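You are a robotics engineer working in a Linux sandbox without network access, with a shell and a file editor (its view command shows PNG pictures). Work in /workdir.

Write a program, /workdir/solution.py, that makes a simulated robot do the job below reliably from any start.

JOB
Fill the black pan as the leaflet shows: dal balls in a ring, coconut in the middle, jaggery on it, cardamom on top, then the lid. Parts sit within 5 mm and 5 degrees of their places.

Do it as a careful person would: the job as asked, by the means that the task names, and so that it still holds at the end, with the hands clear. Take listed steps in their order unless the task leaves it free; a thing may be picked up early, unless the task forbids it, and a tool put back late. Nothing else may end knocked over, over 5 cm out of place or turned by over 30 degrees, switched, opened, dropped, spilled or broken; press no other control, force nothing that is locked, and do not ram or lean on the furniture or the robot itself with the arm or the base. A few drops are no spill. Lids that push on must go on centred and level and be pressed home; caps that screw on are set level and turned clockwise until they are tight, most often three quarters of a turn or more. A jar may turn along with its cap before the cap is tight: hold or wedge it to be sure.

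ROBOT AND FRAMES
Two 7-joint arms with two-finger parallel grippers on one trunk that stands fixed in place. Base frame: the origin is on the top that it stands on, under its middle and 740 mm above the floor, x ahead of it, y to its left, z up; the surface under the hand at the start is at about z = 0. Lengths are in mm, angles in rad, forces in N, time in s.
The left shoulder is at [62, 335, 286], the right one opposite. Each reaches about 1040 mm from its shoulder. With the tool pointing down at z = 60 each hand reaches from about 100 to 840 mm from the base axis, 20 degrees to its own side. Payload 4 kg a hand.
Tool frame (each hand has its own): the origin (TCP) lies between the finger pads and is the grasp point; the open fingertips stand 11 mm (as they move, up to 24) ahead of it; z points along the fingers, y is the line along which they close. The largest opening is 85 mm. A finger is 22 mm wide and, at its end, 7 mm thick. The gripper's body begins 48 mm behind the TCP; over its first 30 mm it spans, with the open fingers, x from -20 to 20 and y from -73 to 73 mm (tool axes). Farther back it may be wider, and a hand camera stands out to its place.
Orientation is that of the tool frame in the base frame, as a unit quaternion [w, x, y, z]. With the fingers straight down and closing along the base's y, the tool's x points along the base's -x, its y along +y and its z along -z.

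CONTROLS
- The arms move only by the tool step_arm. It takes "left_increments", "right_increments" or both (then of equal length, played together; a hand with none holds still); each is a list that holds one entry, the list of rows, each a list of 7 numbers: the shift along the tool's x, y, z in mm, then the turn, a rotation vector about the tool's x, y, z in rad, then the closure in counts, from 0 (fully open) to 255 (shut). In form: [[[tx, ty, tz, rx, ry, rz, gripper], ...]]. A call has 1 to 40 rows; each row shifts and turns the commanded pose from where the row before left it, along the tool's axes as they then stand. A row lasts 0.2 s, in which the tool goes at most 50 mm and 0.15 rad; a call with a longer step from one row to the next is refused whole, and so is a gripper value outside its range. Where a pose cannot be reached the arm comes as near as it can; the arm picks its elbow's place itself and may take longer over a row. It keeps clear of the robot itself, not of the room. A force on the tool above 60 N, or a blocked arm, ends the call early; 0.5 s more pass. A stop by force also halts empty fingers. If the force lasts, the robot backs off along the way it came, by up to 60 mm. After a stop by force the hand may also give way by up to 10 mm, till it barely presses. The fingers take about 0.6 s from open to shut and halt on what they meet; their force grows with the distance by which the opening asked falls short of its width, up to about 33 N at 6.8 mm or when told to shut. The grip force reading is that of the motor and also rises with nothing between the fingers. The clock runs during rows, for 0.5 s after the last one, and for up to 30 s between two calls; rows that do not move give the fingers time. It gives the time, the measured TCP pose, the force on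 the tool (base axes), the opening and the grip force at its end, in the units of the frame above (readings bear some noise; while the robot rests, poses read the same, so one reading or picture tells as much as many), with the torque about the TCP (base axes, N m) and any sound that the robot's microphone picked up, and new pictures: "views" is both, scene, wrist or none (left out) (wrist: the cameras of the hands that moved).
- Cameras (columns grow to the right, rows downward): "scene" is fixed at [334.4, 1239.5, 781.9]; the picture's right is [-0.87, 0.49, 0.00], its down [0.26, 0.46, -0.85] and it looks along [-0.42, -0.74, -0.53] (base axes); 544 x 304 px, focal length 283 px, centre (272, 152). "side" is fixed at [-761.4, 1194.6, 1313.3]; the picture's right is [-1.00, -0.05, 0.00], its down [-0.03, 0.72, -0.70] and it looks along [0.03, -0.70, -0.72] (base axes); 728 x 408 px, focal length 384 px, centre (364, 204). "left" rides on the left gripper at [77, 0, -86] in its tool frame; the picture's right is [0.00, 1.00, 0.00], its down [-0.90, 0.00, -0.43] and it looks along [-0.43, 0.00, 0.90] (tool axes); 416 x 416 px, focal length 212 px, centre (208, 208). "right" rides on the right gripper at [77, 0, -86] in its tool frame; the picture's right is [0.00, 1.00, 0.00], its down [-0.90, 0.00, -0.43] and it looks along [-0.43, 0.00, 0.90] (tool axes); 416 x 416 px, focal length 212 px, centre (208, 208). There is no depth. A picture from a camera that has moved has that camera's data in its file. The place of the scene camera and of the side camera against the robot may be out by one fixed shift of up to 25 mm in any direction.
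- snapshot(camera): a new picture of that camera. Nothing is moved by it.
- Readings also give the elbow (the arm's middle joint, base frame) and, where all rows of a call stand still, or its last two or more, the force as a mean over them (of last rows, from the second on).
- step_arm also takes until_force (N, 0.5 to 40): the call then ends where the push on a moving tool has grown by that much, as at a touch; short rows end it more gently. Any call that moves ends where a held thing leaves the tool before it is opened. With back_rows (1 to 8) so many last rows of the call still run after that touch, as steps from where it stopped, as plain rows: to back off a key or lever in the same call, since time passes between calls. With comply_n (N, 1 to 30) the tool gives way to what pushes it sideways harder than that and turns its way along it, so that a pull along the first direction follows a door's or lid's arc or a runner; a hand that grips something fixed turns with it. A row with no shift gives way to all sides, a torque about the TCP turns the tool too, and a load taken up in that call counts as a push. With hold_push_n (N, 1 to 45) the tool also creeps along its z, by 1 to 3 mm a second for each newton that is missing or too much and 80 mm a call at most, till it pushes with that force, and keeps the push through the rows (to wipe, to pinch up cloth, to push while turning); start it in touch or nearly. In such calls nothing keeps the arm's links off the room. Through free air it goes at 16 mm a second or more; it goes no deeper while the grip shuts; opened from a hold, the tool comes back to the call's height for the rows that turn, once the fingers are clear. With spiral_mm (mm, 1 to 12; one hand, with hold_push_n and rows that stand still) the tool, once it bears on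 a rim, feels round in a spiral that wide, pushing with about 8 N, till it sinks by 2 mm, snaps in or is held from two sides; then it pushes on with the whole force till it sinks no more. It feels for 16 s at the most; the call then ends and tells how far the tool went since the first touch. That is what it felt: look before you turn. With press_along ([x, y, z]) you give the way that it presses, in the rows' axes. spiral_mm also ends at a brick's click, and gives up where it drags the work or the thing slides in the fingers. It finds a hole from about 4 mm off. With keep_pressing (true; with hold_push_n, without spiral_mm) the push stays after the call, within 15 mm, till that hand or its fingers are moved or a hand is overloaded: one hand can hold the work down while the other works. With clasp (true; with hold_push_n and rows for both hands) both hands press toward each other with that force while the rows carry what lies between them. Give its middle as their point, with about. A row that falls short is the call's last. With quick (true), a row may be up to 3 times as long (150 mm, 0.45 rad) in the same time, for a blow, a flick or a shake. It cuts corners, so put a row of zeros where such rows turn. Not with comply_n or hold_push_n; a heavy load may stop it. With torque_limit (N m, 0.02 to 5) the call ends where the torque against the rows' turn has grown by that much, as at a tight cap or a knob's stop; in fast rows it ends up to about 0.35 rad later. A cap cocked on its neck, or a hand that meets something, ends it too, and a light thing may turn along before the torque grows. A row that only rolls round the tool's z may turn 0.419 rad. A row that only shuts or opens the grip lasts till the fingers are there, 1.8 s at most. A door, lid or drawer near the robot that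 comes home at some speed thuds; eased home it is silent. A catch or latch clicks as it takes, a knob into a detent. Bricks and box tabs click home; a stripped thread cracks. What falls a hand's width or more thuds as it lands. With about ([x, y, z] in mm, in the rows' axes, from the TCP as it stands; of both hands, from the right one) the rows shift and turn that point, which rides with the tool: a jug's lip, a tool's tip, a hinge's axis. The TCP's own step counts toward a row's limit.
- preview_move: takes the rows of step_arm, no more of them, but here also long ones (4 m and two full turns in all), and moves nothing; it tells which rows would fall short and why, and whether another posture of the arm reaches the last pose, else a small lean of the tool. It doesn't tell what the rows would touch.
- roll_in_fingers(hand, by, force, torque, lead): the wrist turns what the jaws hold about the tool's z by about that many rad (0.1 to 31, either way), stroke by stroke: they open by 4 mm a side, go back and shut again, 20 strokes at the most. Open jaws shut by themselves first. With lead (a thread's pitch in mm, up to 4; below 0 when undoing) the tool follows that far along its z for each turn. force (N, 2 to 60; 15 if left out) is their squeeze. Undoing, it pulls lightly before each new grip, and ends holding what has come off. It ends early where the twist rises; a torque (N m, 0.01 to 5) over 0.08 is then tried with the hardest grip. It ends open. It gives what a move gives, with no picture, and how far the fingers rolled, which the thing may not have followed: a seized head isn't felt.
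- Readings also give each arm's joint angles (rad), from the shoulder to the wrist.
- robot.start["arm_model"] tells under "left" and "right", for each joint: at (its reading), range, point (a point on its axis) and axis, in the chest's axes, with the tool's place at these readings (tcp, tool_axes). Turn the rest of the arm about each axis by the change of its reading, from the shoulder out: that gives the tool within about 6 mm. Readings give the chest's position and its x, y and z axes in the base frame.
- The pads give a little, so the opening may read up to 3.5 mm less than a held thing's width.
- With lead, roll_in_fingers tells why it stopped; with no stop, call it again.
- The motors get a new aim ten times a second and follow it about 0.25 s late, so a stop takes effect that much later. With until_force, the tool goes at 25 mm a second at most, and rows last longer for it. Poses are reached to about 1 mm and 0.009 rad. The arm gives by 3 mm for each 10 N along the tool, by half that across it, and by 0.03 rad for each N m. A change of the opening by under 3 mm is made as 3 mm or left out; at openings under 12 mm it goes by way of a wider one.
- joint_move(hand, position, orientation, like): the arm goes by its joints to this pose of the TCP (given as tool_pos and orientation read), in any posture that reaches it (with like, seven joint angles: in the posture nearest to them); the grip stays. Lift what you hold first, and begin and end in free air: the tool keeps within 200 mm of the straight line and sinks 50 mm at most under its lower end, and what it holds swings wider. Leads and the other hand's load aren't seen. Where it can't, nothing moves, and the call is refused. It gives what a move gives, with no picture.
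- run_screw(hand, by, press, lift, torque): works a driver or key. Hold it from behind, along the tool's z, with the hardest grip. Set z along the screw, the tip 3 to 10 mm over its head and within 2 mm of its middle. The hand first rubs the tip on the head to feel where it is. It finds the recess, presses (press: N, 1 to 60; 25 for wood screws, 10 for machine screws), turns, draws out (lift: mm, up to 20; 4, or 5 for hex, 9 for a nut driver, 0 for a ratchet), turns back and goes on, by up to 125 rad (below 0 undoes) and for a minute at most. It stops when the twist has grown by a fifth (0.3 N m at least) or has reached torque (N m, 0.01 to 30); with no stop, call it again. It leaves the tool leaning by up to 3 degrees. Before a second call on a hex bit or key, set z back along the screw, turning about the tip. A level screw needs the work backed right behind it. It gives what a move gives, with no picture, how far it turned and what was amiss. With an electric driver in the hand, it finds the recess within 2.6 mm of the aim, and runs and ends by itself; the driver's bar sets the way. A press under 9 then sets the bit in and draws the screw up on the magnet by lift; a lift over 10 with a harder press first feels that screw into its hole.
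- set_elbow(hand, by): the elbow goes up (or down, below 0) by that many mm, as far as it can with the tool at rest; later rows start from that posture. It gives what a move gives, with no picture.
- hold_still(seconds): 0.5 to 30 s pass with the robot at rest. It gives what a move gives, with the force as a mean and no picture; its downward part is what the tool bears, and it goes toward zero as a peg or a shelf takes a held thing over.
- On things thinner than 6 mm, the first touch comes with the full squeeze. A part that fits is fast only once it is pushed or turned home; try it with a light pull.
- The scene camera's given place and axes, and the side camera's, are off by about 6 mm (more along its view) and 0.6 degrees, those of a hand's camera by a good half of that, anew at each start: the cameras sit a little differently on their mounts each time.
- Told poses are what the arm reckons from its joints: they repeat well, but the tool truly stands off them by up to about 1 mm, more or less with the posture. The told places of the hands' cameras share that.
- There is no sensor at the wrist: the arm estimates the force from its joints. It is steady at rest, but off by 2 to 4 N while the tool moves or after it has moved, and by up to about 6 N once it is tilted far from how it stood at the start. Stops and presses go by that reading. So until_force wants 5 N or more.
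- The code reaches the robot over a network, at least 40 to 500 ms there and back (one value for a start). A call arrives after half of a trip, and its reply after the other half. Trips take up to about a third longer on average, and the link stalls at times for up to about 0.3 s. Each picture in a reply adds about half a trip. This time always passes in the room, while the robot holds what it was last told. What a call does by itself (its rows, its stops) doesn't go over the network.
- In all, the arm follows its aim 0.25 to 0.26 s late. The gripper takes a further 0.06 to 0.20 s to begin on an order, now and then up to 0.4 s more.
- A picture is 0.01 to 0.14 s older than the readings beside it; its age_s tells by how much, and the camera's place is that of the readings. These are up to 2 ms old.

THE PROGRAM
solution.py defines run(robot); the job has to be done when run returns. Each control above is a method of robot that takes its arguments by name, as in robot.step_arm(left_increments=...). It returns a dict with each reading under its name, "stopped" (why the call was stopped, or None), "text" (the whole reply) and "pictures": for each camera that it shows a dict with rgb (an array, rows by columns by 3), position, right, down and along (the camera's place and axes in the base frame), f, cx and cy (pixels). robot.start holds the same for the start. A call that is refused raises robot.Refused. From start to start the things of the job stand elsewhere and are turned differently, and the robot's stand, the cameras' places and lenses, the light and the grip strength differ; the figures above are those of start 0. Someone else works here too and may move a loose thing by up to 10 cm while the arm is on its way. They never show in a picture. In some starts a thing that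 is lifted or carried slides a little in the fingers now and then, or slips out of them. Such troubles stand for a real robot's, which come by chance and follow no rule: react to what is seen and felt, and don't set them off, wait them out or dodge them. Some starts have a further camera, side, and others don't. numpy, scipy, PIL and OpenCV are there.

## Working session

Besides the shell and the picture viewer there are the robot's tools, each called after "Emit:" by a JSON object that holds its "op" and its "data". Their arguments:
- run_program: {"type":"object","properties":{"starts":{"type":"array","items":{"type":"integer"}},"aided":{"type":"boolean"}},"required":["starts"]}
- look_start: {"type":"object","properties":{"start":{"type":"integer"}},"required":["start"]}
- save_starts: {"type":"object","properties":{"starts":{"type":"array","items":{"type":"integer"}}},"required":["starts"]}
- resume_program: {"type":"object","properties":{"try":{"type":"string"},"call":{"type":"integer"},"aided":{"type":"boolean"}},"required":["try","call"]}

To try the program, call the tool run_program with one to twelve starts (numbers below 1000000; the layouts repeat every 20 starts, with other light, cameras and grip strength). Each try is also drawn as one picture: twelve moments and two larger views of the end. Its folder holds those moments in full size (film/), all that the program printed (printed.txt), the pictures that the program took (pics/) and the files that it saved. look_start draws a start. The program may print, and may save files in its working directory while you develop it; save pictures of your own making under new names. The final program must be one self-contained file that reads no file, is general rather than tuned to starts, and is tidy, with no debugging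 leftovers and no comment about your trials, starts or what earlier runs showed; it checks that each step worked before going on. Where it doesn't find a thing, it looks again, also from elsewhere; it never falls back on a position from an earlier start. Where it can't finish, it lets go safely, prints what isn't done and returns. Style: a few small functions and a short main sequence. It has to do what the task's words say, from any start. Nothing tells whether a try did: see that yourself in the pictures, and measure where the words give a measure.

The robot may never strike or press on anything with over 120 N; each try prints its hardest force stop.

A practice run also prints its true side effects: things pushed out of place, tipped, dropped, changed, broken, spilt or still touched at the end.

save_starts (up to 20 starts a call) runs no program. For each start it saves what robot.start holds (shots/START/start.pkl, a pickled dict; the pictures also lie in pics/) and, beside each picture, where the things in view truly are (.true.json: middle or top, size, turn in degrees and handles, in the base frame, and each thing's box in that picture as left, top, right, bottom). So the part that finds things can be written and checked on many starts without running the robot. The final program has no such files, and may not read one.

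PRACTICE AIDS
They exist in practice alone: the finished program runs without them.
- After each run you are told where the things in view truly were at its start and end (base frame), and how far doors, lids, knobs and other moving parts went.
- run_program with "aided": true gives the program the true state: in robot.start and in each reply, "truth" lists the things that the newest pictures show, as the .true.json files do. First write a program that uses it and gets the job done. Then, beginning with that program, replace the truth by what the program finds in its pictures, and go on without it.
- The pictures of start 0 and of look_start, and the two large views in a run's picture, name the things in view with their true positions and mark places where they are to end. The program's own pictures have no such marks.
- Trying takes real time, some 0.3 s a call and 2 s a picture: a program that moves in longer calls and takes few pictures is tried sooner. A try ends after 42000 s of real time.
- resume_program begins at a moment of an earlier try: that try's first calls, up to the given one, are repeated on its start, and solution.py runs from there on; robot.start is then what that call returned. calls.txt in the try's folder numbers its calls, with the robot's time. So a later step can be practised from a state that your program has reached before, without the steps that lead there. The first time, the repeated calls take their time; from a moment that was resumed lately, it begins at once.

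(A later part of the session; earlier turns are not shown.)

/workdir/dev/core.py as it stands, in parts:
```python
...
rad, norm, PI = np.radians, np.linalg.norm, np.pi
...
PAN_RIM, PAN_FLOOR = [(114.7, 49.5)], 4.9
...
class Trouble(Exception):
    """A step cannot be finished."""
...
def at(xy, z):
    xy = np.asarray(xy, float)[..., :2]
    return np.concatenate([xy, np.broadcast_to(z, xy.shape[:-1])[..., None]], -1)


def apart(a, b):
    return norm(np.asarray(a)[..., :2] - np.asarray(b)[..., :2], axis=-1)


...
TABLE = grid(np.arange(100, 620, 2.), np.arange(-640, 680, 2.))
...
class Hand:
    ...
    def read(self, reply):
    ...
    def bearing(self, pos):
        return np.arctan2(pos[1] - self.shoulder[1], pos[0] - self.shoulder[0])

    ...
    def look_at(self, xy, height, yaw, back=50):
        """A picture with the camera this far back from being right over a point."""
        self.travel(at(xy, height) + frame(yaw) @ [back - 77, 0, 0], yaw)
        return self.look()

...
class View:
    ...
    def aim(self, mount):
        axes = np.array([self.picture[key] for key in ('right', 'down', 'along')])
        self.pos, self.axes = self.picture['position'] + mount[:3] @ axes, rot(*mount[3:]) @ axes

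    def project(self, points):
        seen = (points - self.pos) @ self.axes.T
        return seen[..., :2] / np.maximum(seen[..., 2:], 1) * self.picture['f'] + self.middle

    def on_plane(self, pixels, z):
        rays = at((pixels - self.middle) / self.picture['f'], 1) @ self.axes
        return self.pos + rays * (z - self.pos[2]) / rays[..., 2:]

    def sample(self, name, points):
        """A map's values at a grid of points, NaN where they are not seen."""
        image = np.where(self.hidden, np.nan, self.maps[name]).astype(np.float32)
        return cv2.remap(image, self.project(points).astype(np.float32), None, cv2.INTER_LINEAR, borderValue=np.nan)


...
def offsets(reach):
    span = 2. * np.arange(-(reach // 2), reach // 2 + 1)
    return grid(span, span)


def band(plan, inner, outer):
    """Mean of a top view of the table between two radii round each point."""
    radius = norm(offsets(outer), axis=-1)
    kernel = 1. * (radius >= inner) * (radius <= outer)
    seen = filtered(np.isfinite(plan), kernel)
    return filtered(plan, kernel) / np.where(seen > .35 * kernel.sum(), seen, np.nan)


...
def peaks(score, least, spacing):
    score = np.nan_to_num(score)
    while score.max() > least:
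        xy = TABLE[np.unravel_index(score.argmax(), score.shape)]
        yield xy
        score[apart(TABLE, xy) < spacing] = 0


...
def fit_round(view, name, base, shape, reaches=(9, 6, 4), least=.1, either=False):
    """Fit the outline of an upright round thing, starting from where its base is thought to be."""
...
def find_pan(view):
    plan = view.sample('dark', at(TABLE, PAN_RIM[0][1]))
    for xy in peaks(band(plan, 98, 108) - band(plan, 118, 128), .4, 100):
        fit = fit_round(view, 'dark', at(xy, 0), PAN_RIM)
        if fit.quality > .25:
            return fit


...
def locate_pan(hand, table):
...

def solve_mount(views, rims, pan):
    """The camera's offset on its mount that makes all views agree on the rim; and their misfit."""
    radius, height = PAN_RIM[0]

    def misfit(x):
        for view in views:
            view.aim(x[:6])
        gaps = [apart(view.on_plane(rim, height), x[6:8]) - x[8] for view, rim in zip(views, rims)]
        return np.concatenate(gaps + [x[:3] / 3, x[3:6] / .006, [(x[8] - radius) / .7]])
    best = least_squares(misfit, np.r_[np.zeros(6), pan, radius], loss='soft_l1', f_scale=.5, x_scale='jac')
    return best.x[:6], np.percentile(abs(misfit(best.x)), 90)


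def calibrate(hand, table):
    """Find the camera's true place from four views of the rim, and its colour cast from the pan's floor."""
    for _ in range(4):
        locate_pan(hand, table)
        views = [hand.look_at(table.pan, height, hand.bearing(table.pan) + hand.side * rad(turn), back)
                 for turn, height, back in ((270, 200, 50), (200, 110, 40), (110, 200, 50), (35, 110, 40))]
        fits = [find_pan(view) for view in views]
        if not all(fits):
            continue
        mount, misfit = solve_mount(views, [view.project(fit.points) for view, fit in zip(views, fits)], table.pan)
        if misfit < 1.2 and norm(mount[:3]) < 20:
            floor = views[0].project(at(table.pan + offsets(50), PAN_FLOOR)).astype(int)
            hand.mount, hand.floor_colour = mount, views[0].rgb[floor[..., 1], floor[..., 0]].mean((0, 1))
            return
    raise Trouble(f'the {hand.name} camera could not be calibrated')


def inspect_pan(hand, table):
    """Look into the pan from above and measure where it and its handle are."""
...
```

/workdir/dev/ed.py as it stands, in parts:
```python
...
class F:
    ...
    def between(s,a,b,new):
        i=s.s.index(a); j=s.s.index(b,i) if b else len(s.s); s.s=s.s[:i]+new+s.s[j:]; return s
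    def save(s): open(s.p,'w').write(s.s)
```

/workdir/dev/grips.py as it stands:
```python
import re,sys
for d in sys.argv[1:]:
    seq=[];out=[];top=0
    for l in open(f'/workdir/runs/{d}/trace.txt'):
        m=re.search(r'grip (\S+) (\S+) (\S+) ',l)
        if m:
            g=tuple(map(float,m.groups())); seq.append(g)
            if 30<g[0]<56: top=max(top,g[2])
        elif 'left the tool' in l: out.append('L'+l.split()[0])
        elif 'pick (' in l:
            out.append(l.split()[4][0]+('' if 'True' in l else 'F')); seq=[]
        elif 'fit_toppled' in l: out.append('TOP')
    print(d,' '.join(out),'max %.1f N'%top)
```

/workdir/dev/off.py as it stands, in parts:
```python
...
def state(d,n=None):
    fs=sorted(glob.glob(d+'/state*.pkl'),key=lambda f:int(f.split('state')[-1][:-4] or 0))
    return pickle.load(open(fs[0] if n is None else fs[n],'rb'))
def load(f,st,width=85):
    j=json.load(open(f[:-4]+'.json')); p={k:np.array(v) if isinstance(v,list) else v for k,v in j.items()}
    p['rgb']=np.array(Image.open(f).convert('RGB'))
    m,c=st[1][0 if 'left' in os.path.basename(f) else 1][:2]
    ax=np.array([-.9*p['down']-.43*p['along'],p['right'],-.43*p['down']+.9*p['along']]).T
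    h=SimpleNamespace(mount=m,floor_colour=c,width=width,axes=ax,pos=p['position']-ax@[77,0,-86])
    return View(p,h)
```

```bash
cd /workdir && cat dev/podpart.py dev/lidpart.py dev/mainpart.py
```

```text
# ---------------------------------------------------------------- the cardamom

def pod_from_above(hand, table, xy):
    """The cardamom near this point, measured with the camera right over it."""
    in_pan = apart(xy, table.pan) < 120
    view = hand.look_at(xy, 100 if in_pan else 145, hand.bearing(xy) + hand.side * rad(70), 0)
    for _ in range(2):
        pod = fit_pod(view, xy, place_of(table, 8)[2] if apart(xy, table.pan) < 18 else floor_at(table, xy))
        if pod is None:
            break
        xy = pod.pos
    return pod


def locate_pod(hand, table):
    """The cardamom: where it was just seen, else on or near the tray, else hidden behind a ball."""
    pod = table.pod and pod_from_above(hand, table, table.pod.pos)
    pan_views = (hand.look_at(table.pan, 130, hand.bearing(table.pan) - rad(turn), 130) for turn in (30, 100, 170, 240, 310))
    views = chain(tray_views(hand, table), pan_views)
    while not pod and (view := next(views, None)):
        pod = find_pod(view, table)
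        pod = pod and (pod_from_above(hand, table, pod.pos) or pod)
    return pod


def plan_pinch(hands, table, pod, failed):
    """The best way to pinch the cardamom with room for the hand; a turn of 0 takes it across its waist."""
    points, plans = obstacles(table, pod.pos), []
    points = points[apart(points, pod.pos) < 130]
    spine = pod.pos[:2] + np.linspace(-9, 9, 7)[:, None, None] * unit(pod.axis)
    leaning = apart(points, spine).min(initial=99) < 4
    along_walls = table.tray.yaw - pod.axis + np.arange(4) * PI / 2
    for hand, turn in product(hands, np.r_[rad(np.arange(0, 360, 15)), along_walls]):
        yaw = hand.wound(pod.axis + turn, pod.pos)
        if abs(hand.twist(yaw, pod.pos) - PI) > rad(168) or apart(pod.pos, hand.shoulder) > LONGEST_REACH:
            continue
        axes = hand.leaned(pod.pos + [0, 0, 25], frame(yaw))
        opening = np.hypot(POD_LENGTH * np.sin(turn), POD_WIDTH * np.cos(turn)) + 8
        slant = abs(axes[2, :2]) @ [11, opening / 2]
        for shift, rise in product((0, 3, -3, 5.5, -5.5, 8, -8), (0, TRAY_WALL - TRAY_FLOOR, 13) if leaning else [0]):
            tips = pod.pos + at(shift * unit(yaw), rise + slant + (.7 if rise or pod.pos[2] > 10 else -.8))
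            gap = room(points, tips + [0, 0, 5], axes, opening)
            cost = (2 * rise + 4 * slant + .6 * abs(shift) + 6 * abs(np.sin(turn)) + 6 * abs(np.sin(2 * turn))
                    + 3 * (hand.side > 0) + 5 * max(3.5 - gap, 0) + abs(hand.twist(yaw, tips) - rad(100)) / 5)
            cost += sum(20 for old in failed if old.hand is hand and norm(old.tips - tips) < 12
                        and abs(wrap(old.yaw - yaw, 0, PI)) < rad(25))
            square = not leaning and abs(np.sin(turn)) < .01 and shift == rise == 0 and slant < .8
            plans.append(SimpleNamespace(hand=hand, tips=tips, pos=tips - axes[:, 2] * tip(POD_WIDTH), yaw=yaw,
                                         tilt=tilt_of(axes, yaw), opening=opening, square=square, gap=gap, cost=cost))
    if not plans:
        raise Trouble('the cardamom lies out of reach')
    return min(plans, key=lambda plan: plan.cost)


def make_room(hand, table, pod):
    """Take out the ball that is nearest to a cardamom on the pan's floor; give the cardamom's place after that."""
    table.pod = pod
    ball = min((pos for kind, pos in table.in_pan if kind == 'ball'), key=lambda pos: apart(pos, pod.pos))
    if pick(hand, table, 'ball', ball):
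        table.loose.append(('ball', set_aside(hand, table, tip(PARTS['ball'].grip) + PARTS['ball'].tips)))
    survey_pan(hand, table)
    return pod_from_above(hand, table, pod.pos) or pod


def pinch(hand, pos, yaw, tilt, opening):
    hand.other.park()
    hand.opening = opening
    hand.travel(at(pos, max(pos[2] + 30, 115)), yaw, tilt)
    return grasp(hand, pos, [width for width in (15, 5.5) if width < opening - 6]) and hand.width > 6.5


def view_end_on(right, table):
    """Show the held cardamom to the other camera: the picture, and the place and axes of its cross-section."""
    left, holding, viewing = right.other, (-PI / 2, (0, rad(43))), (PI / 2, (0, rad(47)))
    arrived = right.travel(at(from_tray(table, (60, 30)), 150), *holding)
    middle, across = right.pos + POD_AHEAD * right.axes[:, 2], right.axes.T[[2, 1]]
    place, back = middle - frame(*viewing) @ [77, 0, -36], frame(*viewing) @ [0, 0, -90]
    arrived = arrived and left.travel(place + back, *viewing) and left.move(place, *viewing, step=25)
    view = left.look() if arrived else None
    if 'say' in globals(): say('   held', str(truth()))
    left.move(left.pos + back, left.yaw, left.tilt)
    left.park()
    right.move(right.pos)
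    return view, middle, across


def ridge_side(right, table):
    """0 if the held cardamom's flat belly is down; else the finger that its ridge points to; None if unseen."""
    view, middle, across = view_end_on(right, table)
    if view is None:
        return None
    around = grid(*[np.arange(-12, 12.1, .2)] * 2)
    section = around[cv2.GaussianBlur(np.nan_to_num(view.sample('pod', middle + around @ across)), (0, 0), 3) > .45]
    if not 25 < len(section) * .2 ** 2 < 75:
        return None
    depths, sideways = np.arange(1, 9, .1), np.arange(-2.2, 2.3, .2)
    profile = np.nan_to_num(view.sample('dark', middle + (np.median(section, 0) + grid(depths, sideways)) @ across))
    bend, slope, _ = np.polyfit(sideways, depths[(profile[:-6] - profile[6:]).argmax(0)], 2)
    if 'say' in globals(): say('ridge', -slope, -bend, len(section) / 25, right.width)
    return 0 if abs(slope) < .14 and abs(bend) < .1 else -np.sign(slope)


def roll_over(right, table, side):
    """Pass the cardamom to the left hand, which takes it by its ends and pitches it back onto its belly."""
    left, spot = right.other, free_spot(table)
    yaw = left.bearing(spot) + rad(45)
    set_aside(right, table, POD_RELEASE, yaw + PI - side * PI / 2)
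    right.park()
    pod = pod_from_above(left, table, spot)
    if pod is None:
        return
    yaw, tilt = wrap(pod.axis + PI / 2, yaw, PI), (0, rad(-20))
    axes = frame(yaw, tilt)
    pads, low_corner = axes @ [7.5, 0, tip(POD_LENGTH)], axes @ [11, 0, tip(POD_LENGTH)]
    pos = pod.pos - at(pads, low_corner[2] + .8)
    if pinch(left, pos, yaw, tilt, POD_LENGTH + 8):
        tip_over(left, table, axes.T @ (pod.pos + [0, 0, 3] - pos), 17, rad(66))


def put_pod(hand, table):
    """Lay the held cardamom on the jaggery; tell whether it was still held when let go."""
    for _ in range(3):
        jaggery = [pos for kind, pos in table.in_pan if kind == 'jaggery']
        target = at(np.mean([place_of(table, 8)] + jaggery, 0), place_of(table, 8)[2] + tip(POD_WIDTH) + 1.5)
        hand.travel(target + [0, 0, 25], hand.wound(table.handle + POD_TURN, target, PI))
        if pan_stands_still(hand, table):
            break
    held = hand.loaded() and hand.lower(target) < 3
    hand.grip(15)
    hand.shift(30, 10)
    return held


def garnish(left, right, table):
    """Bring the cardamom upright onto the jaggery, checking all that lies under it each time."""
    failed, regrips = [], 0
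    for attempt in range(24):
        left.park()
        fill(right, table)
        table.step, pod = 8, locate_pod(right, table)
        if pod is None:
            continue
        table.pod_upright &= apart(pod.pos, table.pan) < 10
        turn = abs(wrap(pod.axis - table.handle - POD_TURN, 0, PI))
        if table.pod_upright and apart(pod.pos, table.pan) < NEAR and turn < rad(min(2.5 + attempt / 5, 4.5)):
            return
        for _ in range(3):
            if pod.pos[2] == PAN_FLOOR and plan_pinch([right, left], table, pod, failed).gap < 1.5:
                pod = make_room(right, table, pod)
        plan = plan_pinch([right, left], table, pod, failed)
        if not pinch(plan.hand, plan.pos, plan.yaw, plan.tilt, plan.opening):
            failed.append(plan)
            continue
        askew = plan.hand.width > POD_SEATED and regrips < 2 and not table.pod_upright
        if askew or not (plan.square and plan.hand is right) or len(table.in_pan) < 8:
            regrips += plan.square
            set_aside(plan.hand, table, POD_RELEASE)
            continue
        side, regrips = 0 if table.pod_upright else ridge_side(right, table), 0
        if side == 0:
            table.pod_upright = put_pod(right, table)
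        elif side is None:
            set_aside(right, table, POD_RELEASE)
        else:
            roll_over(right, table, side)
    raise Trouble('the cardamom could not be brought to its place')


# ---------------------------------------------------------------- the lid

def follow_pan(view, table):
    """Keep track of the pan by its ring of balls, which shows through the glass."""
    balls = np.array([pos[:2] for pos in find_parts(view, 'ball', table) if apart(pos, table.pan) < 190]).reshape(-1, 2)
    ring = np.array([place_of(table, step)[:2] for step in range(6)])
    shifts = (balls[:, None] - ring).reshape(-1, 2)
    agreeing = max((shifts[apart(shifts, shift) < 6] for shift in sorted(shifts, key=norm)), key=len, default=[])
    if len(agreeing) >= 3 and norm(agreeing.mean(0)) > 4:
        table.pan = table.pan + agreeing.mean(0)


def locate_lid(hand, table, likely):
    for xy in [likely[:2], *table.pan + [(0, 170), (0, 320), (0, 0), (110, 300), (-110, 300), (0, 420)]]:
        views = [hand.look_at(xy, 240, hand.bearing(xy) + rad(turn), 90) for turn in (230, 50)]
        if apart(xy, table.pan) < 50:
            follow_pan(views[1], table)
        lid = find_lid(views)
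        if lid:
            return lid
    raise Trouble('the lid was not found')


def take_lid(hand, table, lid):
    """Take the lid by its knob, lift it over the pan's rim and level it; tell whether it came along."""
    yaw = (hand.bearing(lid.pos) + hand.bearing(table.pan)) / 2 + rad(70)
    axes = rot(*lid.tilt, 0) @ frame(yaw)
    hand.opening = 70
    hand.travel(lid.pos - axes[:, 2] * KNOB_GRIP + [0, 0, 42], yaw, tilt_of(axes, yaw))
    fit = fit_lid([hand.look()], lid.pos, lid.tilt)
    if fit.quality < .25 or apart(fit.pos, lid.pos) > 8:
        return False
    if hand.lower(fit.pos - axes[:, 2] * KNOB_GRIP) < 8:
        hand.grip(0)
    hand.move(at(hand.pos, LID_SEATED + KNOB_GRIP + 35), yaw, hand.tilt, 20)
    hand.move(hand.pos)
    return hand.width > 20 and hand.holding


def set_lid(hand, table, rest=None):
    """Carry the lid to the pan, or to its resting place, see how it hangs, and let it down until it bears."""
    hand.move(at(table.pan if rest is None else rest, hand.pos[2]), step=25)
    view = hand.look()
    if rest is None:
        follow_pan(view, table)
    hanging = hand.pos - [0, 0, KNOB_GRIP]
    held = fit_lid([view], hanging, reaches=(14, 8, 4))
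    middle, level = (held.pos, rot(*held.tilt, 0).T) if held.quality > .25 else (hanging, np.eye(3))
    target = (at(table.pan, LID_SEATED) if rest is None else rest) + level @ (hand.pos - middle)
    hand.move(at(target, hand.pos[2]), hand.yaw, tilt_of(level @ hand.axes, hand.yaw), 15)
    if hand.width > 20:
        hand.move(target + [0, 0, 18], hand.yaw, hand.tilt, 15)
        hand.lower(target - [0, 0, 3])


def cover(hand, table):
    """Put the lid on. If it comes to lie askew it is taken off again, for the filling to be checked."""
    lid = locate_lid(hand, table, table.pan + (0, 290))
    rest, askew = at(lid.pos, LID_LYING), False
    for _ in range(8):
        likely = lid.pos
        if take_lid(hand, table, lid):
            set_lid(hand, table, rest if askew else None)
            likely = hand.pos
        hand.grip(70)
        hand.move(at(hand.pos, 190), hand.yaw, hand.tilt, 20)
        lid = locate_lid(hand, table, likely)
        on_pan = lid.pos[2] > LID_LYING + 8
        if askew and not on_pan:
            return False
        if not askew and apart(lid.pos, table.pan) < NEAR_ENOUGH and abs(lid.pos[2] - LID_SEATED) < 2.8 and not lid.tilt.any():
            return True
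        askew = on_pan
    raise Trouble('the lid could not be seated')


# ---------------------------------------------------------------- the job

def prepare(left, right, table):
    for hand in (left, right):
        hand.move(at(hand.pos, 340), 0)
    for hand in (left, right):
        hand.move(np.array([440, 420 * hand.side, 340.]), 0)
        hand.swivel(rad(70))
    calibrate(left, table)
    left.park()
    calibrate(right, table)
    locate_tray(right, table)
    right.home[1] = table.tray.pos[1] - 280


def fill_and_cover(left, right, table):
    for _ in range(5):
        garnish(left, right, table)
        table.step = 9
        right.park()
        if cover(left, table):
            return
    raise Trouble('the lid kept lying askew')


def withdraw(hand):
    """Set down whatever is still held, and take the hand clear of the work."""
    if hand.holding:
        hand.lower(at(hand.pos, 25))
        hand.grip(min(hand.width + 10, 85))
    hand.park()


def run(robot):
    left, right = Hand(robot, 'left'), Hand(robot, 'right')
    left.other, right.other = right, left
    table = SimpleNamespace(pan=np.array([400., 40]), handle=PI / 4, tray=None, loose=[], in_pan=[], strays=[],
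                            taken=Counter(), pod=None, pod_upright=False, step=0)
    try:
        prepare(left, right, table)
        fill_and_cover(left, right, table)
    except (Trouble, robot.Refused) as reason:
        print(f'Not done: {", ".join(STEPS[table.step:])} ({reason}).')
    for hand in sorted((left, right), key=lambda hand: not hand.holding):
        withdraw(hand)
```

```bash
cd /workdir && cat dev/trace.py dev/off.py dev/mk.sh dev/sum.sh dev/ed.py; ls runs/044_start69 runs/044_start69/pics; cat runs/044_start69/trace.txt | head -60
```

```text
# ---- development tracing
import functools, pickle, os
np.set_printoptions(precision=1, suppress=True, linewidth=220)
OUT = open('trace.txt', 'w', buffering=1); DEPTH = [0]; CALLS = [0]
def fmt(v):
    if isinstance(v, Hand): return v.name[0].upper()
    if isinstance(v, View): return 'view'
    if isinstance(v, SimpleNamespace):
        return 'T' if hasattr(v, 'strays') else '<' + ' '.join(f'{k}={fmt(x)}' for k, x in vars(v).items() if k != 'points') + '>'
    if isinstance(v, (float, np.floating)): return f'{v:.2f}'
    if isinstance(v, (list, tuple)): return '(' + ' '.join(map(fmt, v))[:400] + ')'
    return str(v)[:80].replace('\n', ' ')
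def say(*a): print(CALLS[0], ' ' * DEPTH[0], *map(fmt, a), file=OUT)
def traced(f):
    @functools.wraps(f)
    def g(*a, **k):
        DEPTH[0] += 1
        try: r = f(*a, **k)
        finally: DEPTH[0] -= 1
        if f.__name__ != 'survey_pan': say(f.__name__, [x for x in a if not isinstance(x, (View, list)) and np.size(x) < 4 and not (f.__name__ == 'plan_pinch' and isinstance(x, SimpleNamespace))], '->', r)
        if f.__name__ in ('pod_from_above',) and 'truth' in LAST[0]: say('   truth', str(truth()))
        if f.__name__ == 'survey_pan':
            t = a[1]; say('   pan', t.pan, np.degrees(t.handle), 'off', np.array([min(99, miss(t, s)) for s in range(8)]), t.strays or '')
            pickle.dump((t, [(h.mount, h.floor_colour, h.yaw, h.opening) for h in HANDS], CALLS[0]), open(f'state{CALLS[0]}.pkl', 'wb'))
        return r
    return g
for _n in 'solve_mount survey_pan choose_part pick put make_room locate_pod locate_lid take_lid set_lid cover pod_from_above plan_pinch ridge_side roll_over put_pod set_aside tip_over fit_toppled'.split():
    if _n in globals() and _n != 'fit_part': globals()[_n] = traced(globals()[_n])
HANDS = []
_init, _play, _move, _grip, _look = Hand.__init__, Hand.play, Hand.move, Hand.grip, Hand.look
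def __init(s, *a): _init(s, *a); HANDS.append(s)
def _wrapcall(robot, name):
    f = getattr(robot, name)
    def g(**k):
        try: r = f(**k)
        except robot.Refused as e: say('REFUSED', name, str(e)[:80], str(e)[80:160]); raise
        CALLS[0] += 1; g.last = LAST[0] = r
        if 0: say('REACH', [l[50:200] for l in r['text'].split('\n') if 'out of reach' in l][0][-75:], HANDS[0].pos, HANDS[1].pos)
        if name == 'set_elbow': say('elbow', k['hand'][0], J3.get(k['hand']), r[k['hand'] + '_joint angles'][2])
        if name == 'joint_move' and (np.abs(np.array(r[k['hand'] + '_joint angles']) - k['like']).max() > .35): say('swivel', k['hand'][0], np.array(k['like']), np.array(r[k['hand'] + '_joint angles']))
        if 'right_elbow' in r and r['right_elbow'][1] < HANDS[1].home[1] - 45 and CALLS[0] > 9: say('ELBOW OUT', np.array(r['right_elbow']))
        for h in ('left', 'right'): J3[h] = r[h + '_joint angles'][2] if h + '_joint angles' in r else J3.get(h)
        tr = r.get('truth') or []
        for t in tr: SEEN[t['name']] = t
        b = [t for t in tr if 'dal ball' in t['name']]
        if len(b) == 6: SEEN['balls'] = b
        if r.get('stopped'): say('STOP', r['stopped'][15:85])
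        return r
    return g
SEEN = {}; LAST = [None]; J3 = {}
def __move(s, pos, *a, **k):
    r = _move(s, pos, *a, **k)
    if not r: say('short', s, pos, s.pos - pos, str(k))
    return r
def __grip(s, w): _grip(s, w); say('grip', w, s.width, LAST[0][s.name + '_gripper_force'], s.pos, round(np.degrees(s.yaw)), 'j3', LAST[0][s.name + '_joint angles'][2])
Hand.__init__, Hand.move, Hand.grip = __init, __move, __grip
_run = run
def run(robot):
    R = SimpleNamespace(start=robot.start, Refused=robot.Refused, **{n: _wrapcall(robot, n) for n in ('step_arm', 'snapshot', 'joint_move', 'set_elbow')})
    (globals().get('dev_run') or _run)(R)
    if 'black puran pan' in SEEN and 'balls' in SEEN:
        p = SEEN['black puran pan']; h = rad(p['yaw'] + 135); c = np.array(p['centre'][:2]) - 49.5 * unit(h)
        ring = c + 69 * unit(h - rad(15) + np.arange(6) * PI / 3)
        B = np.array([b['centre'] for b in SEEN['balls']])
        o = 'balls ' + ' '.join('%.1f' % apart(B, q).min() for q in ring) + ' z%d t%d' % (B[:, 2].max(), max(b['tilt'] for b in SEEN['balls']))
        for n in ('coconut cake', 'jaggery block', 'large cardamom', 'glass lid'):
            t = SEEN.get(n)
            if t: o += ' | %s %.1f z%d t%d' % (n.split()[n[0] in 'lg'][:3], apart(t['centre'], c), t['centre'][2], t['tilt']) + (' y%d' % wrap(t['yaw'] - p['yaw'], 0, 180) if n[0] in 'lg' else '')
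        print('SCORE', o, file=OUT)

def resume(robot, path):
    left, right = Hand(robot, 'left'), Hand(robot, 'right')
    left.other, right.other = right, left
    table, hands, CALLS[0] = pickle.load(open(path, 'rb'))
    if table.tray: right.home[1] = table.tray.pos[1] - 280
    for h, s in zip((left, right), hands): h.mount, h.floor_colour, h.yaw, h.opening = s
    if not hasattr(table, 'pod_upright'): table.pod_upright = False
    if not hasattr(table, 'pod'): table.pod = None
    if not hasattr(table, 'taken'): table.taken = Counter(k for k, _ in table.in_pan)
    return left, right, table
def find_state(robot):
    import glob
    p = np.array(robot.start['right_tool_pos'])
    want = open('/workdir/dev/resume.txt').read().strip()
    return resume(robot, '/workdir/runs/' + want)
def truth(name='cardamom'):
    t = [t for t in LAST[0].get('truth', []) if name in t['name']]
    return (t[0]['centre'], t[0]['yaw'], t[0]['tilt']) if t else None
import sys,glob,json,pickle,os,numpy as np
from PIL import Image
exec(open('/workdir/dev/core.py').read()+open('/workdir/dev/podpart.py').read()+open('/workdir/dev/lidpart.py').read())
np.set_printoptions(precision=1,suppress=True,linewidth=200)
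def state(d,n=None):
    fs=sorted(glob.glob(d+'/state*.pkl'),key=lambda f:int(f.split('state')[-1][:-4] or 0))
    return pickle.load(open(fs[0] if n is None else fs[n],'rb'))
def load(f,st,width=85):
    j=json.load(open(f[:-4]+'.json')); p={k:np.array(v) if isinstance(v,list) else v for k,v in j.items()}
    p['rgb']=np.array(Image.open(f).convert('RGB'))
    m,c=st[1][0 if 'left' in os.path.basename(f) else 1][:2]
    ax=np.array([-.9*p['down']-.43*p['along'],p['right'],-.43*p['down']+.9*p['along']]).T
    h=SimpleNamespace(mount=m,floor_colour=c,width=width,axes=ax,pos=p['position']-ax@[77,0,-86])
    return View(p,h)
#!/bin/bash
cd /workdir; cat dev/core.py dev/podpart.py dev/lidpart.py dev/mainpart.py "$@" > solution.py; python3 -m py_compile solution.py && wc -l solution.py
#!/bin/bash
cd /workdir/runs; for d in $1_*; do python3 ../dev/grips.py $d; echo " pinches $(grep -c plan_pinch $d/trace.txt) rolls $(grep -c roll_over $d/trace.txt) lids $(grep -c take_lid $d/trace.txt)$(grep -h SCORE $d/trace.txt | sed 's/ z22 t0//; s/ z15 t0//; s/ z36 t0//; s/ z51 t0//; s/ z76 t0//; s/SCORE//')"; grep -E "ELBOW|REFUSED|blocked|limit" $d/trace.txt | head -3 | cut -c1-120; done
import sys
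class F:
    def __init__(s,p): s.p='/workdir/dev/'+p; s.s=open(s.p).read()
    def rep(s,a,b):
        assert s.s.count(a)==1,(s.s.count(a),a); s.s=s.s.replace(a,b); return s
    def between(s,a,b,new):
        i=s.s.index(a); j=s.s.index(b,i) if b else len(s.s); s.s=s.s[:i]+new+s.s[j:]; return s
    def save(s): open(s.p,'w').write(s.s)
runs/044_start69:
calls.txt
film
film.png
pics
printed.txt
solution.py
trace.txt

runs/044_start69/pics:
000_left.json
000_left.png
000_right.json
000_right.png
000_scene.json
000_scene.png
000_side.json
000_side.png
017_left.json
017_left.png
021_left.json
021_left.png
026_left.json
026_left.png
031_left.json
031_left.png
036_left.json
036_left.png
044_right.json
044_right.png
049_right.json
049_right.png
054_right.json
054_right.png
059_right.json
059_right.png
064_right.json
064_right.png
069_right.json
069_right.png
073_right.json
073_right.png
078_right.json
078_right.png
083_right.json
083_right.png
088_right.json
088_right.png
092_right.json
092_right.png
096_right.json
096_right.png
100_right.json
100_right.png
105_right.json
105_right.png
110_right.json
110_right.png
114_right.json
114_right.png
118_right.json
118_right.png
122_right.json
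122_right.png
127_right.json
127_right.png
131_right.json
131_right.png
2  elbow r 1.00 0.80
5  elbow l -0.51 -0.51
8  elbow r 0.80 0.53
28  solve_mount ([368.6  10.1]) -> ([-0.6  0.2 -2.6 -0.  -0.  -0. ] 0.50)
31  elbow l 0.53 0.53
49  solve_mount ([369.4  13.9]) -> ([-2.3  0.2  9.5  0.   0.   0. ] 1.48)
87  solve_mount ([369.5  13.6]) -> ([-2.4  0.  10.5  0.   0.   0. ] 1.49)
106  solve_mount ([369.6  13.8]) -> ([-1.8  0.9  9.6 -0.   0.   0. ] 13.22)
109  elbow r 0.41 0.40
SCORE balls 263.8 295.8 260.8 191.9 157.8 195.0 z21 t0 | coc 409.2 z14 t0 | jag 379.4 z15 t0 | car 454.7 z8 t0 y0 | lid 289.7 z34 t0 y0
```

```bash
cd /workdir && cat > dev/t_cal.py <<'E'
exec(open('/workdir/dev/off.py').read())
d=sys.argv[1]; names=sys.argv[2:]
st=(None,[(np.zeros(6),np.full(3,70.))]*2)
tiles=[]
for n in names:
    v=load(f'{d}/pics/{n}.png',st); fit=find_pan(v)
    im=cv2.resize(v.picture['rgb'],None,fx=1.5,fy=1.5,interpolation=cv2.INTER_CUBIC)
    if fit:
        print(n,fit.pos,round(fit.grown,1),round(fit.quality,2),len(fit.points))
        for p in v.project(fit.points): cv2.circle(im,tuple(int(x) for x in np.round((p+.5)*1.5-.5)),1,(255,0,0),-1)
    else: print(n,None)
    tiles.append(im[:450])
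while len(tiles)%2: tiles.append(tiles[0]*0)
Image.fromarray(np.vstack([np.hstack(tiles[i:i+2]) for i in range(0,len(tiles),2)])).save('/tmp/c.png')
E
python3 dev/t_cal.py runs/044_start69 049_right 054_right 059_right 064_right; cat runs/044_start69/calls.txt | sed -n 40,66p | cut -c1-150
```

```text
049_right [368.3   3.3   0. ] 4.9 0.94 72
054_right [370.3  14.1   0. ] 0.2 0.3 27
059_right [371.3  12.8   0. ] 4.9 0.92 72
064_right [363.7  19.2   0. ] 0.8 0.28 24
40 100.3 s step_arm
41 100.4 s snapshot
42 101.8 s step_arm
43 107.4 s joint_move
44 108.5 s step_arm
45 108.7 s snapshot
46 113.2 s joint_move
47 114.2 s step_arm
48 115.2 s step_arm
49 115.4 s snapshot
50 117.0 s step_arm
51 120.6 s joint_move
52 121.8 s step_arm
53 122.0 s snapshot
54 132.2 s joint_move
55 133.4 s step_arm
56 133.6 s snapshot
57 138.1 s joint_move
58 139.3 s step_arm
59 140.3 s step_arm
60 140.5 s snapshot
61 141.9 s step_arm
62 147.6 s joint_move
63 148.6 s step_arm
64 148.7 s snapshot
65 153.2 s joint_move
66 154.2 s step_arm
```

View /tmp/c.png

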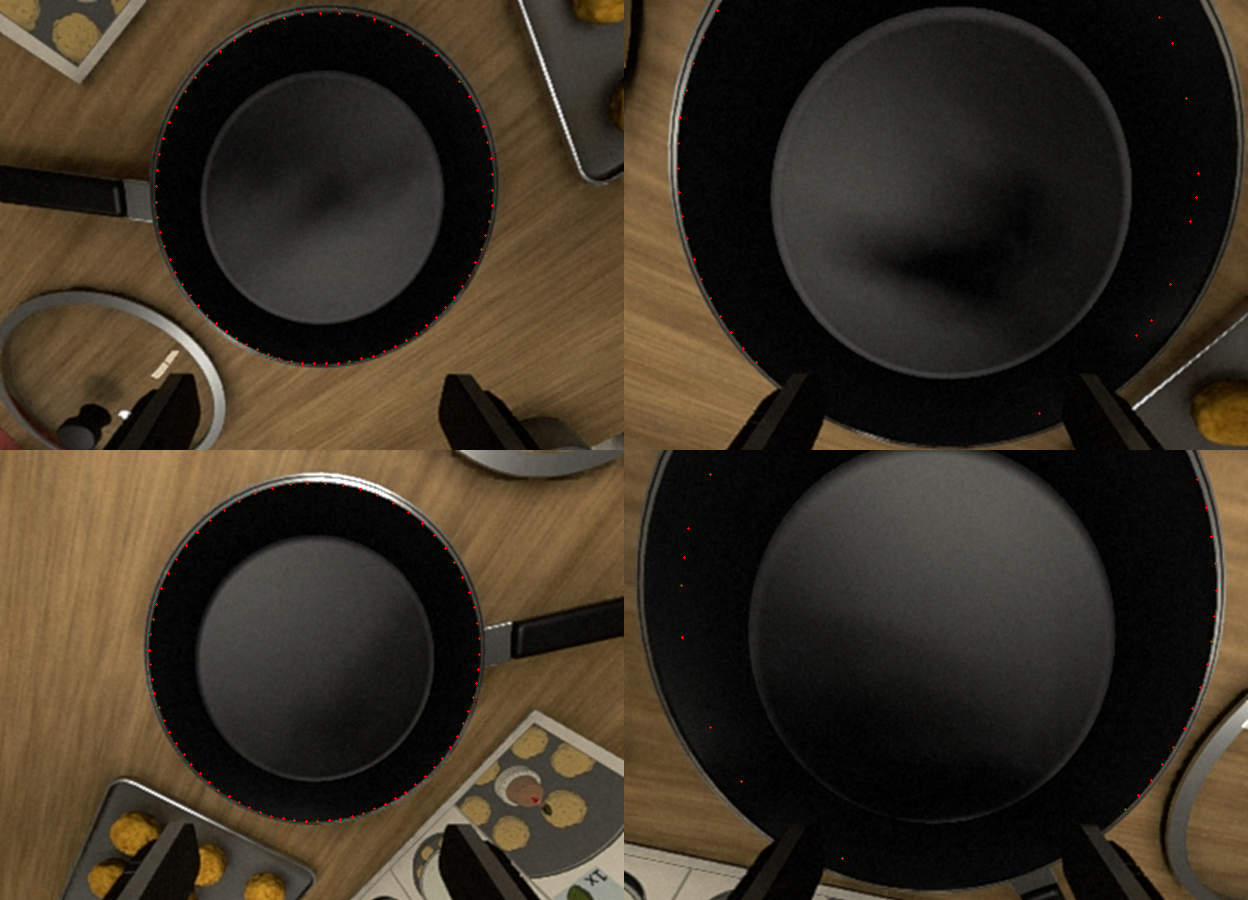

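```bash
cd /workdir && cp dev/core.py dev/core_044.py && cat > /tmp/e.py <<'E'
import sys; sys.path.insert(0,'/workdir/dev')
from ed import F
f=F('core.py')
f.between('def solve_mount(','def inspect_pan(','''def solve_mount(views, pan):
    """The camera's offset on its mount that makes all views agree on the rim, if there is one.

    The clearest views are used first; the rim is then sought afresh with the camera so corrected.
    """
    radius, height = PAN_RIM[0]
    best = np.r_[np.zeros(6), pan, radius]

    def misfit(x):
        for view in views:
            view.aim(x[:6])
        gaps = [apart(view.on_plane(rim, height), x[6:8]) - x[8] for view, rim in rims]
        return np.concatenate(gaps + [x[:3] / 3, x[3:6] / .006, [(x[8] - radius) / .7]])
    for least in (.6, .35, .25):
        fits = map(find_pan, views)
        rims = [(view, view.project(fit.points)) for view, fit in zip(views, fits) if fit and fit.quality > least]
        best = least_squares(misfit, best, loss='soft_l1', f_scale=.5, x_scale='jac').x
        worst = np.percentile(abs(misfit(best)), 90)
    return best[:6] if len(rims) == len(views) and worst < 1.2 and norm(best[:3]) < 25 else None


def calibrate(hand, table):
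    """Find the camera's true place from four views of the rim, and its colour cast from the pan's floor."""
    for attempt in range(4):
        locate_pan(hand, table)
        views = [hand.look_at(table.pan, height + 15 * attempt, hand.bearing(table.pan) + hand.side * rad(turn), back)
                 for turn, height, back in ((270, 200, 50), (200, 110, 40), (110, 200, 50), (35, 110, 40))]
        mount = solve_mount(views, table.pan)
        if mount is not None:
            floor = views[0].project(at(table.pan + offsets(50), PAN_FLOOR)).astype(int)
            hand.mount, hand.floor_colour = mount, views[0].rgb[floor[..., 1], floor[..., 0]].mean((0, 1))
            return
    raise Trouble(f'the {hand.name} camera could not be calibrated')


''').save()
E
python3 /tmp/e.py
cat > dev/t_cal2.py <<'E'
exec(open('/workdir/dev/off.py').read())
import re,time
src=open('/workdir/dev/core.py').read()
s=src[src.index('def solve_mount('):src.index('def calibrate(')].replace('return best[:6] if','return (best,worst,[len(r) for _,r in rims]),best[:6] if')
exec(s)
old=open('/workdir/dev/core_044.py').read(); exec(old[old.index('def solve_mount('):old.index('def calibrate(')].replace('solve_mount','solve_old').replace('best.x[:6],','best.x,'))
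st=(None,[(np.zeros(6),np.full(3,70.))]*2)
def one(d):
    out=[]
    for h in ('left','right'):
        fs=sorted(glob.glob(f'{d}/pics/*_{h}.png'))[1:]
        if len(fs)<5: return ''
        v=[load(f,st) for f in fs[:5]]
        p=find_pan(v[0])
        if not p: out.append('nopan'); continue
        fits=[find_pan(x) for x in v[1:]]
        o=solve_old(v[1:],[a.project(b.points) for a,b in zip(v[1:],fits)],p.pos[:2]) if all(fits) else None
        v=[load(f,st) for f in fs[:5]]
        (b,w,n),m=solve_mount(v[1:],p.pos[:2])
        out.append(f"{h[0]} {b[:3]} {b[6:]} {w:.2f} {min(n)} {'ok' if m is not None else 'NO'} old {(round(o[1],2), round(norm(o[0][:3]-b[:3]),1)) if o else None}")
    return d[5:]+' '+' | '.join(out)
from multiprocessing import Pool
ds=[d for d in sorted(glob.glob('runs/0[234]*')) if os.path.exists(d+'/trace.txt') and 'solve_mount' in open(d+'/trace.txt').read()]
seen={}
for d in ds: seen[d.split('start')[1]]=d
with Pool(8) as P:
    for r in P.map(one,list(seen.values())): print(r.replace('np.float64',''))
E
nproc; time python3 dev/t_cal2.py
```

```text
2multiprocessing.pool.RemoteTraceback: 
"""
Traceback (most recent call last):
  File "/workdir/dev/t_cal2.py", line 20, in one
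    out.append(f"{h[0]} {b[:3]} {b[6:]} {w:.2f} {min(n)} {'ok' if m is not None else 'NO'} old {(round(o[1],2), round(norm(o[0][:3]-b[:3]),1)) if o else None}")
                                                 ~~~^^^
ValueError: min() iterable argument is empty
"""

The above exception was the direct cause of the following exception:

Traceback (most recent call last):
  File "/workdir/dev/t_cal2.py", line 27, in <module>
    for r in P.map(one,list(seen.values())): print(r.replace('np.float64',''))
             ~~~~~^^^^^^^^^^^^^^^^^^^^^^^^^
ValueError: min() iterable argument is empty

real	0m46.542s
user	1m26.644s
sys	0m3.640s
```

```bash
cd /workdir && sed -i 's/{min(n)}/{n}/; s/Pool(8)/Pool(2)/' dev/t_cal2.py && time OMP_NUM_THREADS=1 python3 dev/t_cal2.py
```

```text
035_start14 l [0. 0. 0.] [355.2  38.4 114.7] 0.00 [] NO old ((7.53), (154.5)) | r [ 1.7  1.1 -3.4] [286.5  56.4 114.8] 0.46 [72, 35, 71, 36] ok old ((0.43), (0.1))
024_start33 l [-1.8 -0.1 -0.1] [372.1 -41.1 113.6] 0.69 [72, 34, 71, 35] ok old ((0.69), (0.0)) | r [1.3 1.3 6.4] [372.3 -40.7 114.7] 0.46 [72, 34, 72, 33] ok old ((0.48), (0.0))
024_start36 l [-1.8  3.6  4.9] [302.4 168.3 114.8] 0.53 [72, 34, 72, 35] ok old ((0.49), (0.0)) | r [-1.9 -2.1  4.1] [303.6 168.4 115.1] 0.44 [72, 34, 72, 32] ok old ((0.42), (0.1))
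030_start10 l [ 3.5 -1.8  0.9] [376.5  88.5 115.3] 0.47 [72, 34, 72, 35] ok old ((0.43), (0.0)) | r [-0.8  0.1 -3.9] [376.9  88.  114.4] 0.54 [72, 35, 72, 36] ok old ((0.53), (0.0))
028_start2 l [-3.1  2.4  5.1] [368.   27.7 114.8] 0.47 [72, 34, 72, 34] ok old ((0.48), (0.0)) | r [ 1.1 -2.   1.9] [367.6  29.8 114.6] 0.47 [72, 34, 72, 34] ok old ((0.48), (0.1))
030_start13 l [-0.7 -1.3 -0.9] [371.2 -40.7 114.9] 0.37 [72, 33, 72, 36] ok old ((0.36), (0.1)) | r [0.2 2.3 0.2] [372.2 -41.1 114.5] 0.37 [72, 35, 71, 36] ok old ((0.38), (0.0))
034_start1 l [ 4.9  0.8 -0.7] [369.4 140.6 114.8] 0.56 [72, 35, 72, 35] ok old ((0.56), (0.1)) | r [ 2.2  3.8 -3.3] [369.3 140.  114.8] 0.45 [72, 39, 72, 38] ok old ((0.46), (0.0))
031_start16 l [0.1 0.2 0.1] [302.6 167.9 114.4] 0.48 [72, 34, 72, 35] ok old ((0.47), (0.0)) | r [ 1.6  0.7 -9.8] [303.3 168.6 115.1] 0.42 [72, 36, 71, 37] ok old ((0.42), (0.1))
031_start18 l [-1.1  2.7 -5.3] [374.8  39.7 114.7] 0.45 [72, 37, 72, 39] ok old ((0.47), (0.1)) | r [-0.8 -0.7  1.6] [373.6  40.3 114.5] 0.46 [72, 34, 71, 34] ok old ((0.45), (0.0))
031_start4 l [-0.5  1.4  6.6] [323.2  78.8 114. ] 0.52 [72, 33, 72, 33] ok old ((0.52), (0.0)) | r [0.  1.4 1.9] [323.1  78.4 115.1] 0.28 [72, 33, 72, 33] ok old ((0.29), (0.0))
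035_start17 l [0.4 1.6 5.8] [366.1  90.1 114.3] 0.70 [72, 33, 72, 34] ok old ((0.69), (0.0)) | r [ 2.9 -0.9  1.9] [365.6  91.3 114.1] 0.70 [72, 34, 72, 35] ok old ((0.73), (0.0))
034_start3 l [ 7.8 -0.6 -1.7] [367.6  32.3 113.5] 0.63 [68, 35, 67, 36] ok old ((0.66), (0.1)) | r [-2.  -1.8  4.4] [367.5  31.6 114.9] 0.70 [72, 33, 71, 33] ok old ((0.7), (0.1))
035_start7 l [0.2 4.1 4.7] [369.5  65.  114.9] 0.39 [72, 34, 72, 33] ok old ((0.4), (0.1)) | r [-4.8  0.3  5.3] [369.2  65.5 114. ] 0.61 [72, 33, 70, 32] ok old ((0.61), (0.1))
035_start19 l [-0.8  1.  -6.6] [368.5  50.2 114.8] 0.49 [70, 37, 72, 38] ok old ((0.49), (0.0)) | r [0.1 4.3 3.4] [370.1  51.9 114.8] 0.46 [72, 34, 72, 35] ok old ((0.46), (0.2))
038_start0 l [ 0.5  0.6 -0.1] [368.9  32.8 114.4] 0.52 [70, 35, 72, 35] ok old ((0.53), (0.0)) | r [-0.9 -1.5  4.6] [368.2  32.1 114.7] 0.41 [72, 34, 71, 33] ok old ((0.4), (0.0))
038_start11 l [-0.8  5.3 -0.2] [320.  118.6 114.7] 0.61 [72, 35, 72, 38] ok old ((0.61), (0.0)) | r [ 2.9 -1.4 -2.5] [319.8 119.2 114.8] 0.44 [72, 34, 70, 35] ok old ((0.43), (0.1))
041_start12 l [3.2 3.1 3.5] [325.  117.3 115.2] 0.40 [72, 34, 72, 36] ok old ((0.37), (0.1)) | r [ 3.8 -2.2 -1.7] [324.2 117.2 113.8] 0.57 [72, 36, 71, 36] ok old ((0.59), (0.1))
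038_start15 l [-1.  -0.9  7.4] [368.6  55.3 115.3] 0.45 [72, 33, 72, 33] ok old ((0.44), (0.0)) | r [ 2.7  0.5 -2.9] [369.6  55.4 114.2] 0.53 [72, 36, 72, 36] ok old ((0.55), (0.1))
038_start5 l [-1.4  1.4  0.9] [373.4  44.  115.2] 0.51 [71, 35, 72, 34] ok old ((0.52), (0.1)) | r [-1.1  3.   4.7] [373.6  43.7 114.8] 0.54 [72, 32, 71, 34] ok old ((0.54), (0.0))
038_start6 l [ 0.4 -3.1  3. ] [367.8  49.9 113.8] 0.54 [72, 34, 72, 34] ok old ((0.52), (0.0)) | r [2.  1.7 6.1] [368.4  50.  114.7] 0.44 [72, 32, 70, 33] ok old ((0.43), (0.0))
038_start8 l [2.1 4.3 8.9] [374.   84.7 114.7] 0.41 [72, 32, 71, 33] ok old ((0.41), (0.0)) | r [ 1.1 -2.1  1.9] [375.1  83.9 115. ] 0.40 [72, 33, 72, 34] ok old ((0.38), (0.1))
038_start9 l [2.7 1.3 7.7] [370.5   9.1 115.2] 0.45 [72, 34, 71, 32] ok old ((0.46), (0.0)) | r [-2.6 -1.2  0.2] [368.6   8.8 115.3] 0.43 [72, 34, 72, 34] ok old ((0.45), (0.1))
041_start41 l [ 1.1 -3.3 -4.5] [370.7 141.  114. ] 0.54 [72, 36, 71, 36] ok old ((0.53), (0.1)) | r [-3.2  1.6 -1.3] [369.2 141.4 115.2] 0.46 [72, 35, 72, 35] ok old ((0.47), (0.0))
041_start42 l [-1.7 -1.7 -0.5] [367.1  29.8 115.4] 0.63 [71, 34, 70, 35] ok old ((0.62), (0.1)) | r [-0.2  0.2 -1.5] [365.9  31.  113.8] 0.61 [72, 36, 72, 36] ok old ((0.61), (0.1))
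041_start43 l [-2.3 -3.2 -2.1] [367.1  32.8 114.8] 0.44 [71, 34, 71, 36] ok old ((0.47), (0.0)) | r [ 0.8  3.  -1.8] [367.4  33.8 114.7] 0.48 [71, 36, 72, 36] ok old ((0.46), (0.0))
041_start44 l [ 0.7  1.1 10.5] [322.4  77.3 115. ] 0.37 [71, 33, 71, 32] ok old ((0.49), (0.5)) | r [ 4.7  0.5 -6. ] [323.2  76.6 115.1] 0.43 [72, 38, 71, 36] ok old ((0.42), (0.0))
041_start47 l [-2.7 -0.6  4.4] [370.2  65.2 114.3] 0.50 [72, 34, 72, 34] ok old ((0.52), (0.1)) | r [-1.8  1.6 -5.8] [370.   66.6 114.5] 0.46 [72, 36, 69, 37] ok old ((0.48), (0.1))
041_start50 l [ 0.1 -1.2 -1.5] [375.4  91.1 114.4] 0.49 [72, 36, 72, 35] ok old ((0.49), (0.0)) | r [ 2.4 -1.8  4.3] [375.3  90.4 114.3] 0.42 [72, 33, 72, 34] ok old ((0.43), (0.0))
041_start53 l [-2.7 -1.2  1.7] [372.2 -39.6 114.6] 0.38 [72, 34, 72, 35] ok old ((0.4), (0.0)) | r [-1.   1.3 -4.1] [372.2 -40.7 114.7] 0.45 [72, 36, 70, 36] ok old ((0.49), (0.0))
041_start54 l [-2.3  1.7  2.7] [375.8  29.4 115.1] 0.42 [72, 32, 72, 35] ok old ((0.41), (0.0)) | r [ 0.1 -1.   9. ] [375.9  29.7 115.2] 0.41 [72, 33, 72, 33] ok old ((2.51), (1.8))
041_start57 l [-0.3  0.4  2.7] [364.7  90.1 114.8] 0.40 [71, 34, 72, 34] ok old ((0.41), (0.1)) | r [0.2 3.3 5.8] [364.6  89.5 115. ] 0.45 [67, 33, 71, 34] ok old ((0.45), (0.0))
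044_start60 l [0.5 0.1 2.8] [368.3  32.5 114.8] 0.39 [71, 34, 71, 34] ok old ((0.37), (0.0)) | r [-2.8  0.8  3.1] [368.9  31.1 114.4] 0.48 [72, 34, 72, 34] ok old ((0.47), (0.1))
043_start64 l [-2.7  0.2 -1.3] [322.3  77.4 115.1] 0.38 [72, 34, 70, 34] ok old ((0.43), (0.1)) | r [ 3.7 -0.8  7. ] [322.8  77.5 115.1] 0.43 [72, 32, 72, 34] ok old ((0.43), (0.0))
043_start68 l [ 1.1 -2.5 -4.8] [376.7  85.5 114.5] 0.43 [72, 35, 72, 37] ok old ((0.42), (0.0)) | r [-2.5  0.1 -2.6] [376.   83.5 114.8] 0.47 [72, 35, 72, 35] ok old ((0.48), (0.0))
043_start71 l [ 0.2 -0.7  5.4] [319.9 117.3 114.8] 0.40 [72, 34, 72, 34] ok old ((0.41), (0.0)) | r [ 3.4  5.4 -4.8] [320.3 117.8 115. ] 0.42 [72, 38, 72, 36] ok old ((0.44), (0.0))
044_start65 l [ 0.7  1.6 -3.3] [373.5  44.2 115.2] 0.61 [70, 35, 72, 36] ok old ((0.61), (0.1)) | r [ 1.2 -1.4  4.1] [374.9  44.9 114.7] 0.40 [72, 34, 71, 34] ok old ((0.38), (0.0))
044_start66 l [ 1.5 -0.9  0.1] [368.6  48.7 114.5] 0.49 [72, 34, 72, 35] ok old ((0.5), (0.0)) | r [-3.1  0.9  4.5] [368.   49.2 114. ] 0.56 [72, 35, 68, 33] ok old ((0.54), (0.2))
044_start69 l [-0.6  0.2 -2.6] [370.    9.1 114.6] 0.53 [72, 35, 72, 35] ok old ((0.5), (0.1)) | r [-2.5 -0.1 10.7] [368.9   8.6 114.7] 0.45 [72, 31, 72, 31] ok old ((1.44), (1.2))
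044_start72 l [-0.2 -0.7  4.6] [323.4 116.2 113.9] 0.50 [72, 34, 71, 34] ok old ((0.51), (0.0)) | r [-1.2  2.4 -1.4] [324.1 115.9 113.5] 0.52 [72, 36, 72, 36] ok old ((0.54), (0.0))
044_start75 l [0.9 1.1 1.4] [368.4  54.9 114. ] 0.63 [72, 34, 72, 35] ok old ((0.62), (0.0)) | r [ 1.4 -0.6  4.1] [369.3  55.1 114.6] 0.41 [72, 33, 71, 34] ok old ((0.41), (0.0))
real	0m45.408s
user	1m25.518s
sys	0m1.522s
```

```bash
cd /workdir && cat > dev/t_cal3.py <<'E'
exec(open('/workdir/dev/off.py').read())
def mk(reaches):
    def find_pan(view):
        plan = view.sample('dark', at(TABLE, PAN_RIM[0][1]))
        for xy in peaks(band(plan, 98, 108) - band(plan, 118, 128), .4, 100):
            fit = fit_round(view, 'dark', at(xy, 0), PAN_RIM, reaches)
            if fit.quality > .25:
                return fit
    return find_pan
st=(None,[(np.zeros(6),np.full(3,70.))]*2)
for reaches in ((9,6,4),(16,9,6,4)):
  find_pan=mk(reaches)
  for d,h,extra in (('044_start69','right',(0,4,8,12)),('031_start16','right',(0,-4,-8,-12)),('041_start44','left',(4,8)),('041_start47','right',(-8,-12))):
    o=[]
    for e in extra:
        fs=sorted(glob.glob(f'runs/{d}/pics/*_{h}.png'))[1:]
        v=[load(f,st) for f in fs[:5]]
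        for x in v: x.picture['position']=x.picture['position']-e*x.picture['along']; x.aim(np.zeros(6))
        p=find_pan(v[0]); m=solve_mount(v[1:],p.pos[:2]) if p else 'nopan'
        o.append(m if m is None or isinstance(m,str) else round(float(m[2]),1))
    print(reaches,d,o)
a,b=mk((9,6,4)),mk((16,9,6,4))
for d in ('041_start41','041_start57','041_start54'):
    s=state('runs/'+d,-1); n=0; bad=[]
    for f in sorted(glob.glob(f'runs/{d}/pics/*_right.png'))[6:]:
        v=load(f,s); x,y=a(v),b(v); n+=x is not None
        if (x is None)!=(y is None) or (x and apart(x.pos,y.pos)>.2): bad.append((f[-13:],x and (x.pos,round(x.quality,2)),y and (y.pos,round(y.quality,2))))
    print(d,n,s[0].pan,bad)
E
time OMP_NUM_THREADS=1 python3 dev/t_cal3.py
```

```text
(9, 6, 4) 044_start69 [10.7, 14.7, None, None]
(9, 6, 4) 031_start16 [-9.8, -13.8, -17.8, -21.8]
(9, 6, 4) 041_start44 [14.5, 18.5]
(9, 6, 4) 041_start47 [-13.8, -17.8]
(16, 9, 6, 4) 044_start69 [10.7, 14.7, 18.7, 22.7]
(16, 9, 6, 4) 031_start16 [-9.8, -13.8, -17.8, -21.8]
(16, 9, 6, 4) 041_start44 [14.5, 18.5]
(16, 9, 6, 4) 041_start47 [-13.8, -17.8]
041_start41 22 [369.3 141.3] []
041_start57 21 [364.4  89.5] []
041_start54 24 [375.8  29.6] []
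real	0m39.734s
user	0m37.816s
sys	0m0.589s
```

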